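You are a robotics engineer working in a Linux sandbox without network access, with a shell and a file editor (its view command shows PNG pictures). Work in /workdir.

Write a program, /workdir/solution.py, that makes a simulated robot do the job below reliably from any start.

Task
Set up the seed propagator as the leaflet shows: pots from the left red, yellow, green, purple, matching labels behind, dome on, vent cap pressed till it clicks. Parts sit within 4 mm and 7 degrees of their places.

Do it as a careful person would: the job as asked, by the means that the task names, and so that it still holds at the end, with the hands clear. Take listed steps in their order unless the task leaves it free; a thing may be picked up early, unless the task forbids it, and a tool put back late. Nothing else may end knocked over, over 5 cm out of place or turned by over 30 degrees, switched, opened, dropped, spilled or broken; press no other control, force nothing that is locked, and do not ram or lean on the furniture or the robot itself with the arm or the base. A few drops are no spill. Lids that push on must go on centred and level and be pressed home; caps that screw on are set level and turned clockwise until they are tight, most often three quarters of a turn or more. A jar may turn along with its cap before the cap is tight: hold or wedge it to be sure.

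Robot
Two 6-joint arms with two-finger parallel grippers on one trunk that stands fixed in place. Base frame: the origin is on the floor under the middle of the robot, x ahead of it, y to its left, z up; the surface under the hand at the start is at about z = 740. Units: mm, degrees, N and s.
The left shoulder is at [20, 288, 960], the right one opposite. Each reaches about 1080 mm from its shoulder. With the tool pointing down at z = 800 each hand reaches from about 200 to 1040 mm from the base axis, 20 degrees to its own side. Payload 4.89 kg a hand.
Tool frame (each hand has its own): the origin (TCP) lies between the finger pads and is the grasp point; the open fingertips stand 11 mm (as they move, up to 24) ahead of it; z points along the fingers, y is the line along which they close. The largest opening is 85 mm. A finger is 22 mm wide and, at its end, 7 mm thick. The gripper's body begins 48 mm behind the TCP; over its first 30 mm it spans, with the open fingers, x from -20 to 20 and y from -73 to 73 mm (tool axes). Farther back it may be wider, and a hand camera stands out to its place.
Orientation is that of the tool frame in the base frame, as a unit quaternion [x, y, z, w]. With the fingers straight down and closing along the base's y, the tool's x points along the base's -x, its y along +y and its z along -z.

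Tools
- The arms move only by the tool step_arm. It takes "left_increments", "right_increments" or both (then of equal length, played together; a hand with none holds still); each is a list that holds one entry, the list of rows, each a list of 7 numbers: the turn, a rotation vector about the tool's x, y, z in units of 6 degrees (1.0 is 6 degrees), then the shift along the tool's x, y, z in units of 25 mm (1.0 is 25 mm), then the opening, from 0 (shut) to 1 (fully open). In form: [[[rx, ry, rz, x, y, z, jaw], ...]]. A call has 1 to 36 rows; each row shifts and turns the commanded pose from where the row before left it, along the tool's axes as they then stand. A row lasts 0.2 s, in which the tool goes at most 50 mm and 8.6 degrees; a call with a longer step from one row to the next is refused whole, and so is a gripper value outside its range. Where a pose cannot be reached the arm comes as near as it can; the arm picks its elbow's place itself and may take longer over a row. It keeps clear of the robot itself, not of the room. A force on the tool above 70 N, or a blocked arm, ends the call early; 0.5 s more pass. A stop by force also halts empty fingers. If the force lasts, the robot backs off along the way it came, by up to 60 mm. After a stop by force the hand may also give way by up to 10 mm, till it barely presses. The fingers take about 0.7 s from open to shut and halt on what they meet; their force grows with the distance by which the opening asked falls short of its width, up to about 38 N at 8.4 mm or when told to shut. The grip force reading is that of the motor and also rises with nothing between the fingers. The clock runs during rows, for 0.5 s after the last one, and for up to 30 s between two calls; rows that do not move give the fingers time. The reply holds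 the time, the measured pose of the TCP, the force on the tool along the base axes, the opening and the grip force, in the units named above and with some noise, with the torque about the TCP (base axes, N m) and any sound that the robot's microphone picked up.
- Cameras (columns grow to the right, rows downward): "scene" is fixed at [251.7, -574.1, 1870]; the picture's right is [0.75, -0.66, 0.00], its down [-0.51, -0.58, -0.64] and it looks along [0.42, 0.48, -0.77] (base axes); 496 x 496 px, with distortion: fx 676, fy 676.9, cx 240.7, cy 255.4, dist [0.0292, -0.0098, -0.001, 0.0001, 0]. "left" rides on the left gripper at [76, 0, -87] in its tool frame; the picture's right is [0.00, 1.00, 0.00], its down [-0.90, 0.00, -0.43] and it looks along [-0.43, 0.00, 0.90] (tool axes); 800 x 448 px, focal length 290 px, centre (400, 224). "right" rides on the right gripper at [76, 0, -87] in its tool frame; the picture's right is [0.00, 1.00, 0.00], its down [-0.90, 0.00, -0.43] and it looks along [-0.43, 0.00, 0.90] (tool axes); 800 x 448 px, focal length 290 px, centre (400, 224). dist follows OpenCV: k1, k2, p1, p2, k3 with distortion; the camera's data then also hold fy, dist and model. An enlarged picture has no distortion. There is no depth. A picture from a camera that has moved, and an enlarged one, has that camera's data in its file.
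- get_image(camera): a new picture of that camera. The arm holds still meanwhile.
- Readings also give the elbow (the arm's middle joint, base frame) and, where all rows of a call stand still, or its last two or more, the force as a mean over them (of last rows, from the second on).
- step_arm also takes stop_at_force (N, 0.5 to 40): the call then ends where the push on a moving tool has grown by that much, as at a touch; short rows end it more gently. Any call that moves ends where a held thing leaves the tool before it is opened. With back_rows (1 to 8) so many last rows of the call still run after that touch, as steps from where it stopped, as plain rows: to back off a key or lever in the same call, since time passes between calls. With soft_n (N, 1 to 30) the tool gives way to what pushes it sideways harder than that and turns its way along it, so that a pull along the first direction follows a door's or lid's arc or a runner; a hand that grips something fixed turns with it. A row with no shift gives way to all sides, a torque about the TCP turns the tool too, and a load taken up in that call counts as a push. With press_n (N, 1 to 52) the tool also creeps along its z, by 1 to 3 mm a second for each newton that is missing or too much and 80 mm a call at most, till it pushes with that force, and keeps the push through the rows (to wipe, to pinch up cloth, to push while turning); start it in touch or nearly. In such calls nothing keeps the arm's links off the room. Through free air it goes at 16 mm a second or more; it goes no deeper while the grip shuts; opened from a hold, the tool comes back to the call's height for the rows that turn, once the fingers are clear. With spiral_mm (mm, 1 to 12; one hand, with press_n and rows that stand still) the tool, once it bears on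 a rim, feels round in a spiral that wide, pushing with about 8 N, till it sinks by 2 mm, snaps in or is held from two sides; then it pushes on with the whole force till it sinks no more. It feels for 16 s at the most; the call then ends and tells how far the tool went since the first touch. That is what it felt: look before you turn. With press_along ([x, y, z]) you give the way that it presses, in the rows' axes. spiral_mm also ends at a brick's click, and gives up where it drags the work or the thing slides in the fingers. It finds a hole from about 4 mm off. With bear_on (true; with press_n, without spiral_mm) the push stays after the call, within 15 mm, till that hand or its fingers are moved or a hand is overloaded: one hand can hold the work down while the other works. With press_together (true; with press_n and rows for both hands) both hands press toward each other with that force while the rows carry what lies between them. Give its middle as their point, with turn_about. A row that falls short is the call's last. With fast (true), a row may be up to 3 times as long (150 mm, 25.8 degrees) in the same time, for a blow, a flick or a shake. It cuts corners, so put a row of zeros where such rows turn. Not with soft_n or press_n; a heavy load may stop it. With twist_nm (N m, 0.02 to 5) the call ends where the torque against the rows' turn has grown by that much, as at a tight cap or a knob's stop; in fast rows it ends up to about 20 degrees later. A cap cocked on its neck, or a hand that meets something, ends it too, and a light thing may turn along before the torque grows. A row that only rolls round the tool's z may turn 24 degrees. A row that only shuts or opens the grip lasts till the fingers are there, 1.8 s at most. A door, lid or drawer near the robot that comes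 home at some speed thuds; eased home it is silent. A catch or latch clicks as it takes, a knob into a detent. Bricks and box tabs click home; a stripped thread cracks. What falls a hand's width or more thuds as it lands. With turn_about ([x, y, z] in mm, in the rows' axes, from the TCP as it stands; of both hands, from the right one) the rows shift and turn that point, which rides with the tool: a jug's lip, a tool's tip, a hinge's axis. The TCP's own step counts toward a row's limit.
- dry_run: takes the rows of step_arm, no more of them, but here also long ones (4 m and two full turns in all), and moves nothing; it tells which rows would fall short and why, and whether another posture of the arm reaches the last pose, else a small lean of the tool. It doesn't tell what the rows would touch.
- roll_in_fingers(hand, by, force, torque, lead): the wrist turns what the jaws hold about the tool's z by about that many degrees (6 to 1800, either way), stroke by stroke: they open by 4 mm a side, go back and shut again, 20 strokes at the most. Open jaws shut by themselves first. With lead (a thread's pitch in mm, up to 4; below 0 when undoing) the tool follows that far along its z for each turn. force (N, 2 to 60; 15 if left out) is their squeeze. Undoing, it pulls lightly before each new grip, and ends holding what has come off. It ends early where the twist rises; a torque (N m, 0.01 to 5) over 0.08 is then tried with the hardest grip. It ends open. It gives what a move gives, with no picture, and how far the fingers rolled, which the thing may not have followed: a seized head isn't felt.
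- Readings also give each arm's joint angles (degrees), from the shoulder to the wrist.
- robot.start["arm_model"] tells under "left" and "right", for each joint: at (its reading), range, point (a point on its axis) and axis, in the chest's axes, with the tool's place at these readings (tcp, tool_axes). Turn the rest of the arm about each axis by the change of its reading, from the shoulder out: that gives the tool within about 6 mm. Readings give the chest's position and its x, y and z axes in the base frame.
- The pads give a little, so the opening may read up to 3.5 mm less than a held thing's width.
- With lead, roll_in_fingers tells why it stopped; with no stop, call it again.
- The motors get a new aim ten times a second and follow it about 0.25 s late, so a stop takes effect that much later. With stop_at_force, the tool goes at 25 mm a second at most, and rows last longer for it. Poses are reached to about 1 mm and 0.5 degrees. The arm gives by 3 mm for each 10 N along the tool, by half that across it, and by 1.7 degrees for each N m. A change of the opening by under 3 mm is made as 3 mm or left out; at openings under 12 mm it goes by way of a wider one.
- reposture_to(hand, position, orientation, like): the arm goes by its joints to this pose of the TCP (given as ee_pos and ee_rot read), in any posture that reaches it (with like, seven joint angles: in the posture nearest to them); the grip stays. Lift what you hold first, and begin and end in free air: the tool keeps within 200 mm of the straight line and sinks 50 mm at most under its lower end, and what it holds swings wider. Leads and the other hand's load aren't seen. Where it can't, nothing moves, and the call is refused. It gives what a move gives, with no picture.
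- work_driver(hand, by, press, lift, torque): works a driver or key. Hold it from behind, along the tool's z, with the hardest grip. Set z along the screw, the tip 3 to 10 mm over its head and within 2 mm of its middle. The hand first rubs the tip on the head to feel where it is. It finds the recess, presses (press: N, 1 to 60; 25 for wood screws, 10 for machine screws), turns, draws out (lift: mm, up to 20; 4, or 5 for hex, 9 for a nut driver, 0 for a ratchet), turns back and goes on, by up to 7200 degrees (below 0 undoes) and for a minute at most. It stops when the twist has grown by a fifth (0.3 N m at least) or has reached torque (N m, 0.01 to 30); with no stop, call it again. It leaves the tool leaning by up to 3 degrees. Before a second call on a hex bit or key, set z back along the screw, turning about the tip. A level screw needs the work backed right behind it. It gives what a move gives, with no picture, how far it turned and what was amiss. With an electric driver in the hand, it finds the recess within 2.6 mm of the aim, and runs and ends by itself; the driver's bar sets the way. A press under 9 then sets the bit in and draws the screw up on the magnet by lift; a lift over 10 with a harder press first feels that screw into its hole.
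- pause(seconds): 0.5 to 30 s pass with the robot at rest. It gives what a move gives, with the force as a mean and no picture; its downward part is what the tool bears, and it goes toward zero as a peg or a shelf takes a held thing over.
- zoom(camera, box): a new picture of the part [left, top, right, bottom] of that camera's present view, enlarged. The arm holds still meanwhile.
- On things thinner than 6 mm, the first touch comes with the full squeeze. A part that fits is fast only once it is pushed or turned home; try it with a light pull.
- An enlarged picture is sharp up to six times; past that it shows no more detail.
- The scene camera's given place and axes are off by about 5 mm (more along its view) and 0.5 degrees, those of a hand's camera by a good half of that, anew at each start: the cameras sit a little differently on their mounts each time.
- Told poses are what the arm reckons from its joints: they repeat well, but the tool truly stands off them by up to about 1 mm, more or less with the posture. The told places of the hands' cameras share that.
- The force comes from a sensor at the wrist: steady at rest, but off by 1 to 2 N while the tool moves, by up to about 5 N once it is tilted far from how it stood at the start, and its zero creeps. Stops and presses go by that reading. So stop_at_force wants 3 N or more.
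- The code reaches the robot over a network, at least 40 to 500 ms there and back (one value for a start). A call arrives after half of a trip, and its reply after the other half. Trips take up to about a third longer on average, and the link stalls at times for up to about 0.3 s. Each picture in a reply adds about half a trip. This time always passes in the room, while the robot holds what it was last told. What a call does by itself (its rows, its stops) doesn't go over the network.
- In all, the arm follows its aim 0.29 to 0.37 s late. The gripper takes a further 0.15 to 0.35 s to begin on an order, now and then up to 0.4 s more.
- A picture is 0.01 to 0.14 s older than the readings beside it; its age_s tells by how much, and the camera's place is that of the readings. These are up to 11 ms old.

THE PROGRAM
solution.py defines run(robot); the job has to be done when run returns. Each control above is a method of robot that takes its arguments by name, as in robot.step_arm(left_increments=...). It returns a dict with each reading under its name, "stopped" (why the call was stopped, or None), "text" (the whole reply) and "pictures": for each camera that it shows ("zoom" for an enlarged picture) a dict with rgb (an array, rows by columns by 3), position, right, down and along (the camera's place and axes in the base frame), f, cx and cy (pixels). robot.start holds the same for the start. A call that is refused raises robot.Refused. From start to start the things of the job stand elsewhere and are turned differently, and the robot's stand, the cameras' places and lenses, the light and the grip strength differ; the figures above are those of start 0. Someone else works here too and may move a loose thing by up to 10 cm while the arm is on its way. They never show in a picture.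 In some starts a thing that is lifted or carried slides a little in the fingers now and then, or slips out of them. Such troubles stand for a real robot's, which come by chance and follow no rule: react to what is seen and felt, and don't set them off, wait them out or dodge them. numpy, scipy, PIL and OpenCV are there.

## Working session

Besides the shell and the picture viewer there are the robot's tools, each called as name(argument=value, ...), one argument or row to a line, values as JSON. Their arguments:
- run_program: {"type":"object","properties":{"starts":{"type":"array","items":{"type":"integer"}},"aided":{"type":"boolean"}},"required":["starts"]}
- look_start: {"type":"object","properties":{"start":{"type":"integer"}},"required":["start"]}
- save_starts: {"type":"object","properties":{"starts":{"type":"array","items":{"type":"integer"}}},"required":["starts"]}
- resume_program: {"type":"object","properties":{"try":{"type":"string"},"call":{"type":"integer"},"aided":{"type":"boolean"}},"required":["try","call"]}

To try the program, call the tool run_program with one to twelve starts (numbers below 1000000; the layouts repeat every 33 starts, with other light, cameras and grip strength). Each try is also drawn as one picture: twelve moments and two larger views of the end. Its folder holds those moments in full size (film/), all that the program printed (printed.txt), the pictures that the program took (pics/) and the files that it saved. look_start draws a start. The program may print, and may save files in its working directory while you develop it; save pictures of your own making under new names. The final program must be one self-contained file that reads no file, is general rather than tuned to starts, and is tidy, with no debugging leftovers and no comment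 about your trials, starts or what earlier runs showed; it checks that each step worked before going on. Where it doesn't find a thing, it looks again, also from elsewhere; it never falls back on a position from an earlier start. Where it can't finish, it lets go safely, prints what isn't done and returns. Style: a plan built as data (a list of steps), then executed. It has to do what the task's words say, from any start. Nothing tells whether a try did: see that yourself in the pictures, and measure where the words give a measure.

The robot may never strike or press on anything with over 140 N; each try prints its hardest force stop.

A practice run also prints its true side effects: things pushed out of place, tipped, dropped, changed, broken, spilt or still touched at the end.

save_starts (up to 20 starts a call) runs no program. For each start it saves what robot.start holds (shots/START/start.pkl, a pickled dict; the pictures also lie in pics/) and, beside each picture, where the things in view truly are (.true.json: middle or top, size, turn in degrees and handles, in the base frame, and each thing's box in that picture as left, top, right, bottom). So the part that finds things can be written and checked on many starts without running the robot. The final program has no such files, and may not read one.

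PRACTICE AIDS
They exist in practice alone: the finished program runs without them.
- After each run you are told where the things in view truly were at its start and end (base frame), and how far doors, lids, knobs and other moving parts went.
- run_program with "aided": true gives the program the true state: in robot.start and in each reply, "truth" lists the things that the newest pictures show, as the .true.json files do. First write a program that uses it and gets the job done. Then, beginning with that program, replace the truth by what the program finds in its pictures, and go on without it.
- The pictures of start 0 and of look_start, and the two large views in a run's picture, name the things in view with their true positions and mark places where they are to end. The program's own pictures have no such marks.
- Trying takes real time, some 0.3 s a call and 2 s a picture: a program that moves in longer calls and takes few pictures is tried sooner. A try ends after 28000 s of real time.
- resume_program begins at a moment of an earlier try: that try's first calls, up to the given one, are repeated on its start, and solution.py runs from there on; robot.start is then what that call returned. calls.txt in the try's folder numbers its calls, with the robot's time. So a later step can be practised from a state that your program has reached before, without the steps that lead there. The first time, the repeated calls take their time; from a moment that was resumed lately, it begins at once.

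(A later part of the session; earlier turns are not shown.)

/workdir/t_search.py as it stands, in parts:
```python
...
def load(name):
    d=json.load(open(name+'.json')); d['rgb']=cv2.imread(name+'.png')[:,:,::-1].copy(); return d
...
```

View /workdir/start0/pics/000_scene.png

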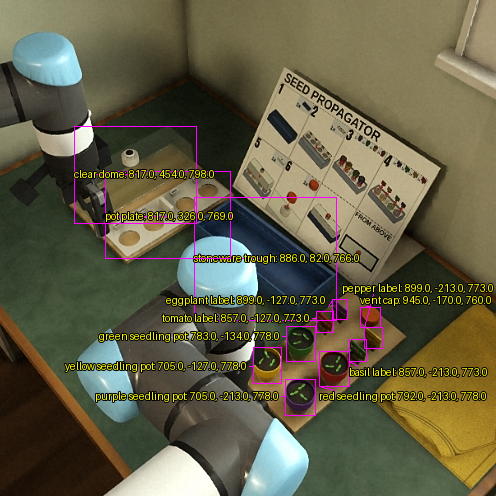

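```bash
cd /workdir && cat tmp/mont.py && cat meas.py && python3 tmp/mont.py tmp/a.png 2 0 runs/005_start31/ovL.png runs/005_start31/ovM.png runs/005_start31/ovR.png runs/005_start31/dome.png runs/005_start31/lab.png runs/005_start7/ovR.png
```

```text
import sys,cv2,numpy as np
# mont.py out cols rot files...
out,cols,rot=sys.argv[1],int(sys.argv[2]),int(sys.argv[3])
ims=[cv2.imread(f) for f in sys.argv[4:]]
if rot: ims=[i[::-1,::-1] for i in ims]
h=max(i.shape[0] for i in ims); w=max(i.shape[1] for i in ims)
ims=[cv2.copyMakeBorder(np.ascontiguousarray(i),0,h-i.shape[0],0,w-i.shape[1],0) for i in ims]
while len(ims)%cols: ims.append(np.zeros_like(ims[0]))
cv2.imwrite(out,np.vstack([np.hstack(ims[i:i+cols]) for i in range(0,len(ims),cols)]))
from ba import *
from scipy.ndimage import map_coordinates
def proj(d,x,P):
    c,R=cam(d,x); v=(P-c)@R; k=1+(x[6] if len(x)>6 else 0)/100
    return np.c_[d['cx']+d['f']*k*v[:,0]/v[:,2],d['cy']+d['f']*k*v[:,1]/v[:,2]]
def back(d,x,uv,z):
    c,r=rays(d,x,np.array(uv,float).reshape(-1,2)); return c+r*((z-c[2])/r[:,2])[:,None]
def tri(obs,x):
    A=np.zeros((3,3));b=np.zeros(3)
    for d,uv in obs:
        c,r=rays(d,x,np.array([uv],float)); M=np.eye(3)-r.T@r; A+=M;b+=M@c
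    return np.linalg.solve(A,b)
def seg(a,b,n=12):
    a=np.array(a,float);b=np.array(b,float);t=(np.arange(n)+.5)/n*.9+.05
    return np.c_[a+t[:,None]*(b-a),np.tile((b-a)/np.linalg.norm(b-a),(n,1))]
def rect(x,y,hx,hy,z,nx=12,ny=6):
    return np.vstack([seg([x-hx,y+s*hy,z],[x+hx,y+s*hy,z],nx) for s in(-1,1)]+[seg([x+s*hx,y-hy,z],[x+s*hx,y+hy,z],ny) for s in(-1,1)])
def circ(x,y,z,r,n=32):
    a=np.arange(n)*2*np.pi/n
    return np.c_[x+r*np.cos(a),y+r*np.sin(a),np.full(n,z),-np.sin(a),np.cos(a),np.zeros(n)]
def place(E,x,y,z,yaw):
    R=Rot.from_euler('z',yaw,degrees=True).as_matrix()
    return np.c_[E[:,:3]@R.T+[x,y,z],E[:,3:]@R.T]
def search(d,x,E,L):
    uv=proj(d,x,E[:,:3]); t=proj(d,x,E[:,:3]+.1*E[:,3:])-uv; t/=np.linalg.norm(t,axis=1,keepdims=True); n=np.c_[-t[:,1],t[:,0]]
    s=np.arange(-L-1,L+1.01,.5)
    if 'g' not in d: d['g']=cv2.GaussianBlur(d['rgb'].astype(np.float32),(0,0),.7)
    pr=0
    for k in(-2,-1,0,1,2):
        q=(uv[:,None]+k*t[:,None]+s[None,:,None]*n[:,None]-.5).astype(np.float32)
        pr=pr+cv2.remap(d['g'],q[...,0],q[...,1],cv2.INTER_LINEAR)/5
    g=np.linalg.norm(pr[:,2:]-pr[:,:-2],axis=2); s=s[1:-1]
    k=g[:,1:-1].argmax(1)+1; i=np.arange(len(k)); a,b,c=g[i,k-1],g[i,k],g[i,k+1]
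    ok=(b>=a)&(b>=c)&(b>5)&(uv[:,0]>8)&(uv[:,0]<792)&(uv[:,1]>8)&(uv[:,1]<440)
    o=s[k]+.25*(a-c)/np.minimum(a-2*b+c,-1e-6)
    return ok,uv+n*o[:,None],n
def fit(pics,model,p0,free,Ls,x0,xfree=True,sc=.4):
    p=dict(p0); x=np.array(x0,float)
    for L in Ls:
        E=model(p); S=[search(d,x,E,L) for d in pics]
        def f(v):
            q=dict(p); q.update(zip(free,v)); xx=v[len(free):] if xfree else x; E=model(q)
            return np.concatenate([np.einsum('ij,ij->i',proj(d,xx,E[ok,:3])-m[ok],n[ok]) for d,(ok,m,n) in zip(pics,S)])
        r=least_squares(f,np.r_[[p[k] for k in free],x if xfree else []],loss='cauchy',f_scale=max(sc,L/6))
        p.update(zip(free,r.x))
        if xfree: x=r.x[len(free):]
    sd=np.sqrt(np.diag(np.linalg.pinv(r.jac.T@r.jac)))*.4
    print({k:(round(float(p[k]),2),round(float(s),2)) for k,s in zip(free,sd)},x.round(2),sd[len(free):].round(2),'med',np.median(abs(r.fun)).round(2),len(r.fun))
    return p,x
def draw(d,x,E):
    im=d['rgb'][:,:,::-1].copy()
    for u in proj(d,x,E[:,:3]):
        if abs(u).max()<2000: cv2.circle(im,tuple(((u-.5)*16).astype(int).tolist()),14,(255,0,255),-1,cv2.LINE_AA,4)
    return im
def mont(ims,out,cols=2):
    while len(ims)%cols: ims.append(np.zeros_like(ims[0]))
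    cv2.imwrite(out,np.vstack([np.hstack(ims[i:i+cols]) for i in range(0,len(ims),cols)]))
```

View /workdir/tmp/a.png

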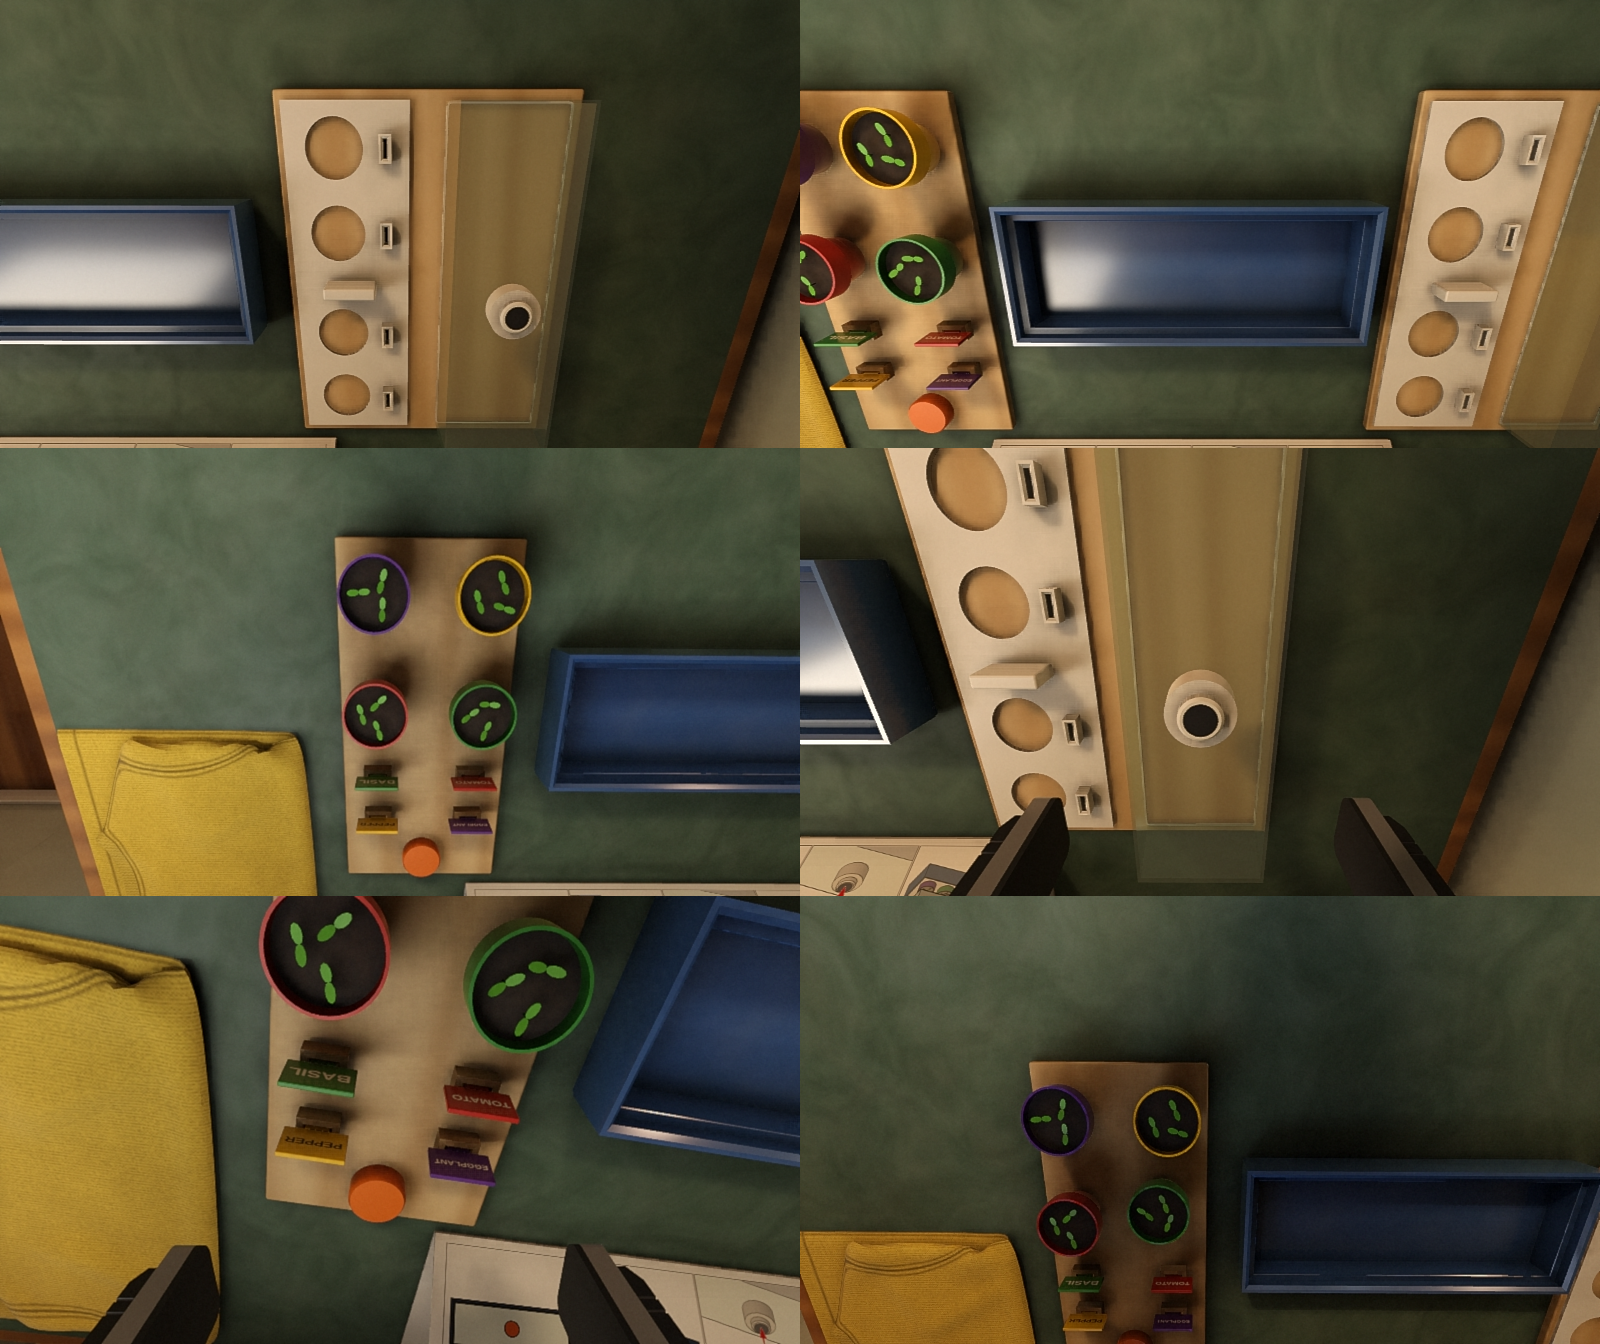

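```bash
cd /workdir && python3 -c "
import json,glob
for i in range(33):
    T={}
    for f in glob.glob(f'shots/{i}/pics/*.true.json'):
        for t in json.load(open(f))['things']: T[t['name']]=t
    o=[]
    for n in ['stoneware trough','pot plate','clear dome','red seedling pot','yellow seedling pot','green seedling pot','purple seedling pot','tomato label','pepper label','basil label','eggplant label','vent cap']:
        t=T.get(n)
        if t is None: o.append('-'); continue
        c=t['centre']; o.append(f'{c[0]:.0f},{c[1]:.0f}'+(f'/{t[\"yaw\"]:.0f}' if n in('stoneware trough','pot plate','clear dome') else ''))
    print(i,' '.join(o))
"
```

```text
0 886,82/-87 817,326/0 817,454/0 792,-213 705,-127 783,-134 705,-213 857,-127 899,-213 857,-213 899,-127 945,-170
1 802,90/-90 817,326/0 817,454/0 791,-212 700,-129 787,-126 704,-215 852,-123 898,-207 856,-209 894,-121 942,-162
2 802,240/-90 817,476/0 797,669/-29 792,-63 705,23 792,23 705,-63 857,23 899,-63 857,-63 899,23 945,-20
3 802,140/-90 817,376/0 826,498/-178 792,-163 705,-77 792,-77 681,-150 857,-77 899,-163 857,-163 899,-77 945,-120
4 802,140/-90 817,376/0 817,504/0 779,-175 705,-77 792,-77 705,-163 857,-77 899,-163 857,-163 899,-77 945,-120
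5 802,240/-90 817,476/0 817,604/0 792,-63 705,23 792,23 705,-63 857,23 899,-63 857,-63 899,23 934,-25
6 802,140/-90 817,376/0 817,504/0 792,-163 705,-77 792,-77 705,-163 857,-77 899,-163 857,-163 899,-77 945,-120
7 852,40/-90 867,276/0 867,404/0 842,-263 755,-177 830,-186 755,-263 907,-177 949,-263 907,-263 949,-177 995,-220
8 802,140/-90 805,388/-1 822,544/3 780,-171 700,-72 777,-74 703,-158 852,-67 897,-152 855,-153 894,-66 941,-107
9 802,140/-90 817,376/0 836,531/-162 792,-163 705,-77 792,-77 705,-163 857,-77 899,-163 857,-163 899,-77 945,-120
10 852,40/-90 867,276/0 867,404/0 842,-263 755,-177 830,-180 755,-263 907,-177 949,-263 907,-263 949,-177 995,-220
11 802,140/-90 817,376/0 817,504/0 789,-160 693,-70 790,-62 707,-156 855,-63 895,-150 853,-149 897,-64 942,-108
12 802,140/-90 817,376/0 817,504/0 792,-163 705,-77 805,-70 681,-154 857,-77 899,-163 857,-163 899,-77 945,-120
13 802,40/-90 815,272/1 812,400/1 790,-269 717,-182 811,-176 703,-270 854,-183 897,-269 855,-269 896,-183 943,-226
14 802,140/-90 736,362/-177 817,504/0 792,-163 705,-77 792,-77 705,-163 857,-77 899,-163 857,-163 899,-77 945,-120
15 802,240/-90 817,476/0 817,604/0 778,-79 705,23 792,23 705,-63 857,23 899,-63 857,-63 899,23 945,-20
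16 802,190/-90 817,426/0 835,621/-25 770,-110 701,-21 788,-22 699,-107 853,-24 893,-110 851,-110 895,-24 940,-68
17 802,140/-90 817,376/0 816,575/-165 792,-163 696,-87 792,-77 676,-170 857,-77 899,-163 857,-163 899,-77 945,-120
18 802,140/-90 814,367/0 815,495/0 792,-163 705,-77 782,-78 687,-153 857,-77 899,-163 857,-163 899,-77 945,-120
19 802,140/-90 817,376/0 827,565/-30 792,-163 705,-77 792,-77 705,-163 857,-77 899,-163 857,-163 899,-77 945,-120
20 802,190/-90 817,426/0 810,584/172 789,-121 705,-27 799,-16 680,-96 857,-27 899,-113 857,-113 899,-27 945,-70
21 802,190/-90 817,426/0 816,578/15 792,-113 687,-7 792,-27 705,-113 857,-27 899,-113 857,-113 899,-27 945,-70
22 883,86/86 817,326/0 817,454/0 792,-213 704,-112 792,-127 705,-213 857,-127 899,-213 857,-213 899,-127 945,-170
23 802,90/-90 759,316/-4 811,513/-16 790,-211 684,-138 789,-125 703,-213 854,-124 897,-209 855,-210 896,-123 942,-165
24 802,140/-90 816,372/1 830,497/-2 792,-163 705,-77 789,-94 705,-163 857,-77 899,-163 857,-163 899,-77 945,-120
25 852,90/-90 867,326/0 867,454/0 842,-213 755,-127 842,-127 770,-228 907,-127 949,-213 907,-213 949,-127 995,-170
26 802,140/-90 817,376/0 831,568/8 801,-162 705,-77 792,-77 679,-158 857,-77 899,-163 857,-163 899,-77 945,-120
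27 802,140/-90 803,378/3 822,567/-153 792,-163 705,-77 792,-77 699,-181 857,-77 899,-163 857,-163 899,-77 945,-120
28 802,190/-90 817,426/0 834,625/165 792,-113 705,-27 784,-15 705,-113 857,-27 899,-113 857,-113 899,-27 945,-70
29 802,140/-90 817,376/0 817,504/0 786,-152 688,-76 792,-77 705,-163 857,-77 899,-163 857,-163 899,-77 945,-120
30 852,90/-90 862,336/-1 864,464/-1 842,-213 773,-108 842,-127 746,-213 907,-127 949,-213 907,-213 949,-127 995,-170
31 802,140/-90 817,376/0 817,504/0 792,-163 705,-77 792,-77 705,-163 857,-77 899,-163 857,-163 899,-77 945,-120
32 802,140/-90 817,376/0 817,504/0 792,-163 705,-77 792,-77 705,-163 857,-77 899,-163 857,-163 899,-77 945,-120
```

```bash
cd /workdir && python3 -c "
import json,glob,pickle,numpy as np
s=pickle.load(open('shots/7/start.pkl','rb'))
print([k for k in s]); print(s['arm_model'] if len(str(s['arm_model']))<2500 else str(s['arm_model'])[:1300])
print({k:v for k,v in s['pictures']['left'].items() if k!='rgb'})
for i in range(33):
    s=pickle.load(open(f'shots/{i}/start.pkl','rb'))
    T={}
    for f in glob.glob(f'shots/{i}/pics/*.true.json'):
        for t in json.load(open(f))['things']: T[t['name']]=t
    odd=[(n,t['tilt'],t['foot_top_z']) for n,t in T.items() if t['tilt'] or t['foot_top_z'][0] not in (740,752) or (t['foot_top_z'][0]==740 and 'board' not in n and 'trough' not in n)]
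    if odd or i%8==0: print(i,s.get('chest position'),odd)
print(T.keys())
"; cat runs/005_start31/calls.txt | head -5 | cut -c1-300
```

```text
['stopped', 'text', 'clock', 'left_ee_pos', 'left_ee_rot', 'left_wrist_force', 'left_ft_torque', 'left_width', 'left_gripper_force', 'left_joint angles', 'left_elbow', 'right_ee_pos', 'right_ee_rot', 'right_wrist_force', 'right_ft_torque', 'right_width', 'right_gripper_force', 'right_joint angles', 'right_elbow', 'chest position', 'chest axes', 'pictures', 'arm_model']
{'left': {'at': [21.15, 13.14, 0.0, 87.76, 100.89, 89.98, 21.15], 'range': [[-170.0, 170.0], [-95.0, 112.0], [0.0, 0.0], [2.0, 164.0], [-66.0, 273.0], [-170.0, 170.0], [-175.0, 175.0]], 'point': [[60.0, 420.0, 0.0], [10.2, 291.3, 0.0], [10.2, 291.3, 0.0], [147.6, 378.6, 413.9], [506.6, 239.7, 339.8], [460.8, 121.3, 339.8], [554.0, 85.1, 239.7]], 'axis': [[0.0, 0.0, -1.0], [0.3609, 0.9326, 0.0], [0.0, 0.0, 0.0], [0.3609, 0.9326, 0.0], [-0.3609, -0.9326, 0.0], [0.9326, -0.3609, -0.0002], [0.0003, 0.0002, 1.0]], 'slides': [False, False, False, False, False, False, False], 'tcp': [554.0, 85.1, 97.7], 'tool_axes': [[-1.0, 0.0001, 0.0003], [0.0001, 1.0, -0.0002], [-0.0003, -0.0002, -1.0]]}, 'right': {'at': [-6.9, 10.48, 0.0, 91.96, 102.42, 89.98, -6.91], 'range': [[-170.0, 170.0], [-95.0, 112.0], [0.0, 0.0], [2.0, 164.0], [-66.0, 273.0], [-170.0, 170.0], [-175.0, 175.0]], 'point': [[60.0, -420.0, 0.0], [76.6, -283.0, 0.0], [76.6, -283.0, 0.0], [137.6, -422.3, 417.9], [517.6, -468.3, 333.5], [532.9, -342.2, 333.5], [632.1, -354.2, 233.4]], 'axis': [[0.0, 0.0, 1.0], [0.1201, 0.9928, 0.0], [0.0, 0.0, 0.0], [0.1201, 0.9928, 0.0], [-0.1201, -0.9928, 0.0], [-0.9928, 0.1201, 0.0003], [-0.0003, 0.0004, -1.0]], 'slides': [False, False, False, False, False, False, False], 'tcp':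 [632.1, -354.1, 91.4], 'tool_axes': [[-1.0, -0.0003, 0.0003], [-0.0003, 1.0, 0.0004], [-0.0003, 0.0004, -1.0]]}}
{'position': array([ 476.7,   84.4, 1144.4]), 'right': array([-1.1e-03,  1.0e+00, -1.0e-04]), 'down': array([0.9026, 0.0011, 0.4304]), 'along': array([ 4.304e-01,  4.000e-04, -9.026e-01]), 'f': 290.1, 'cx': 400.0, 'cy': 224.0, 'age_s': 0.044}
0 [-0.0, 0.0, 959.8] []
1 2.0 s step_arm
2 4.4 s step_arm
3 4.5 s zoom
4 6.8 s step_arm
5 7.0 s zoomTraceback (most recent call last):
  File "<string>", line 11, in <module>
    odd=[(n,t['tilt'],t['foot_top_z']) for n,t in T.items() if t['tilt'] or t['foot_top_z'][0] not in (740,752) or (t['foot_top_z'][0]==740 and 'board' not in n and 'trough' not in n)]
                                                               ~^^^^^^^^
KeyError: 'tilt'
```

look_start(
  start=22,
)

```text
clock: 0.0
left_ee_pos: [595.3, 130.4, 1032.8]
left_ee_rot: [0.0, 1.0, 0.0, 0.0]
left_wrist_force: [0.0, 0.0, 0.0]
left_ft_torque: [0.0, 0.0, 0.0]
left_width: 85.2
left_gripper_force: 0.0
left_joint angles: [15.7, 15.5, 0.0, 88.5, 104.0, 90.0, 15.7]
left_elbow: [167.1, 383.0, 1370.0]
right_ee_pos: [504.7, -243.0, 1050.3]
right_ee_rot: [-0.002, 1.0, -0.001, -0.001]
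right_wrist_force: [0.0, 0.0, 0.0]
right_ft_torque: [0.0, 0.0, 0.0]
right_width: 85.2
right_gripper_force: 0.2
right_joint angles: [5.5, -2.8, 0.0, 106.4, 103.4, 90.1, 5.3]
right_elbow: [39.1, -414.9, 1384.0]
chest position: [0.1, 0.0, 960.0]
chest axes: [[1.0, 0.0, 0.0], [0.0, 1.0, 0.0], [0.0, 0.0, 1.0]]
pictures: runs/006_start22/pics/000_scene.png, runs/006_start22/pics/000_right.png, runs/006_start22/pics/000_left.png
```

```bash
cd /workdir && python3 -c "
import json,glob,pickle,numpy as np,cv2
for i in range(33):
    s=pickle.load(open(f'shots/{i}/start.pkl','rb'))
    T={}
    for f in glob.glob(f'shots/{i}/pics/*.true.json'):
        for t in json.load(open(f))['things']: T[t['name']]=t
    odd=[(n,t.get('tilt'),t.get('foot_top_z')) for n,t in T.items() if t.get('tilt') or t.get('foot_top_z',[752])[0] not in (740,752) or (t.get('foot_top_z',[752])[0]==740 and 'board' not in n and 'trough' not in n)]
    if odd or i%8==0: print(i,s.get('chest position'),s['arm_model']['left']['point'][0],odd)
print(T.keys())
im=cv2.imread('runs/006_start22/pics/000_scene.png'); cv2.imwrite('tmp/a.png',cv2.resize(im,None,fx=1.6,fy=1.6))
"
```

```text
0 [-0.0, 0.0, 959.8] [60.0, 420.0, 0.0] []
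2 [-0.3, 0.1, 960.1] [60.0, 420.0, 0.0] [('clear dome', 6, [740.0, 856.0])]
8 [-0.1, -0.0, 960.0] [60.0, 420.0, 0.0] []
12 [-0.1, -0.0, 960.0] [60.0, 420.0, 0.0] [('propagator leaflet', 0, [740.0, 1005.0])]
16 [0.0, 0.4, 959.8] [60.0, 420.0, 0.0] [('clear dome', 6, [740.0, 855.0])]
17 [-0.1, 0.1, 960.2] [60.0, 420.0, 0.0] [('clear dome', 7, [740.0, 854.0])]
19 [-0.0, 0.1, 959.9] [60.0, 420.0, 0.0] [('clear dome', 6, [740.0, 856.0])]
23 [0.1, 0.1, 960.0] [60.0, 420.0, 0.0] [('clear dome', 7, [740.0, 856.0])]
24 [-0.0, -0.0, 959.9] [60.0, 420.0, 0.0] []
26 [0.1, 0.1, 959.9] [60.0, 420.0, 0.0] [('clear dome', 7, [740.0, 853.0])]
27 [0.0, -0.0, 960.0] [60.0, 420.0, 0.0] [('clear dome', 6, [740.0, 856.0])]
28 [0.1, 0.1, 960.1] [60.0, 420.0, 0.0] [('clear dome', 7, [740.0, 850.0])]
32 [0.0, -0.0, 960.0] [60.0, 420.0, 0.0] []
dict_keys(['stoneware trough', 'pot plate', 'clear dome', 'red seedling pot', 'tomato label', 'yellow seedling pot', 'pepper label', 'green seedling pot', 'basil label', 'purple seedling pot', 'eggplant label', 'vent cap', 'seedling board', 'yellow t-shirt', 'dome board'])
```

View /workdir/tmp/a.png

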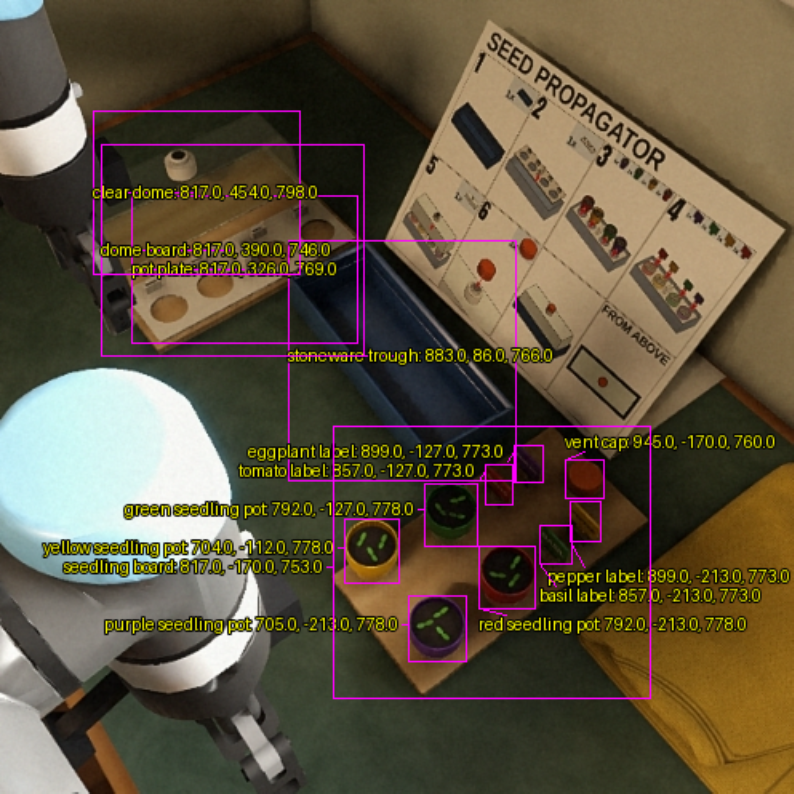

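```bash
cd /workdir && python3 tmp/mont.py tmp/a.png 2 0 runs/005_start2/dome.png runs/005_start17/dome.png runs/005_start23/ovL.png runs/005_start2/ovL.png runs/004_start31/doC.png runs/004_start31/knC.png
```

```text
(no output)
```

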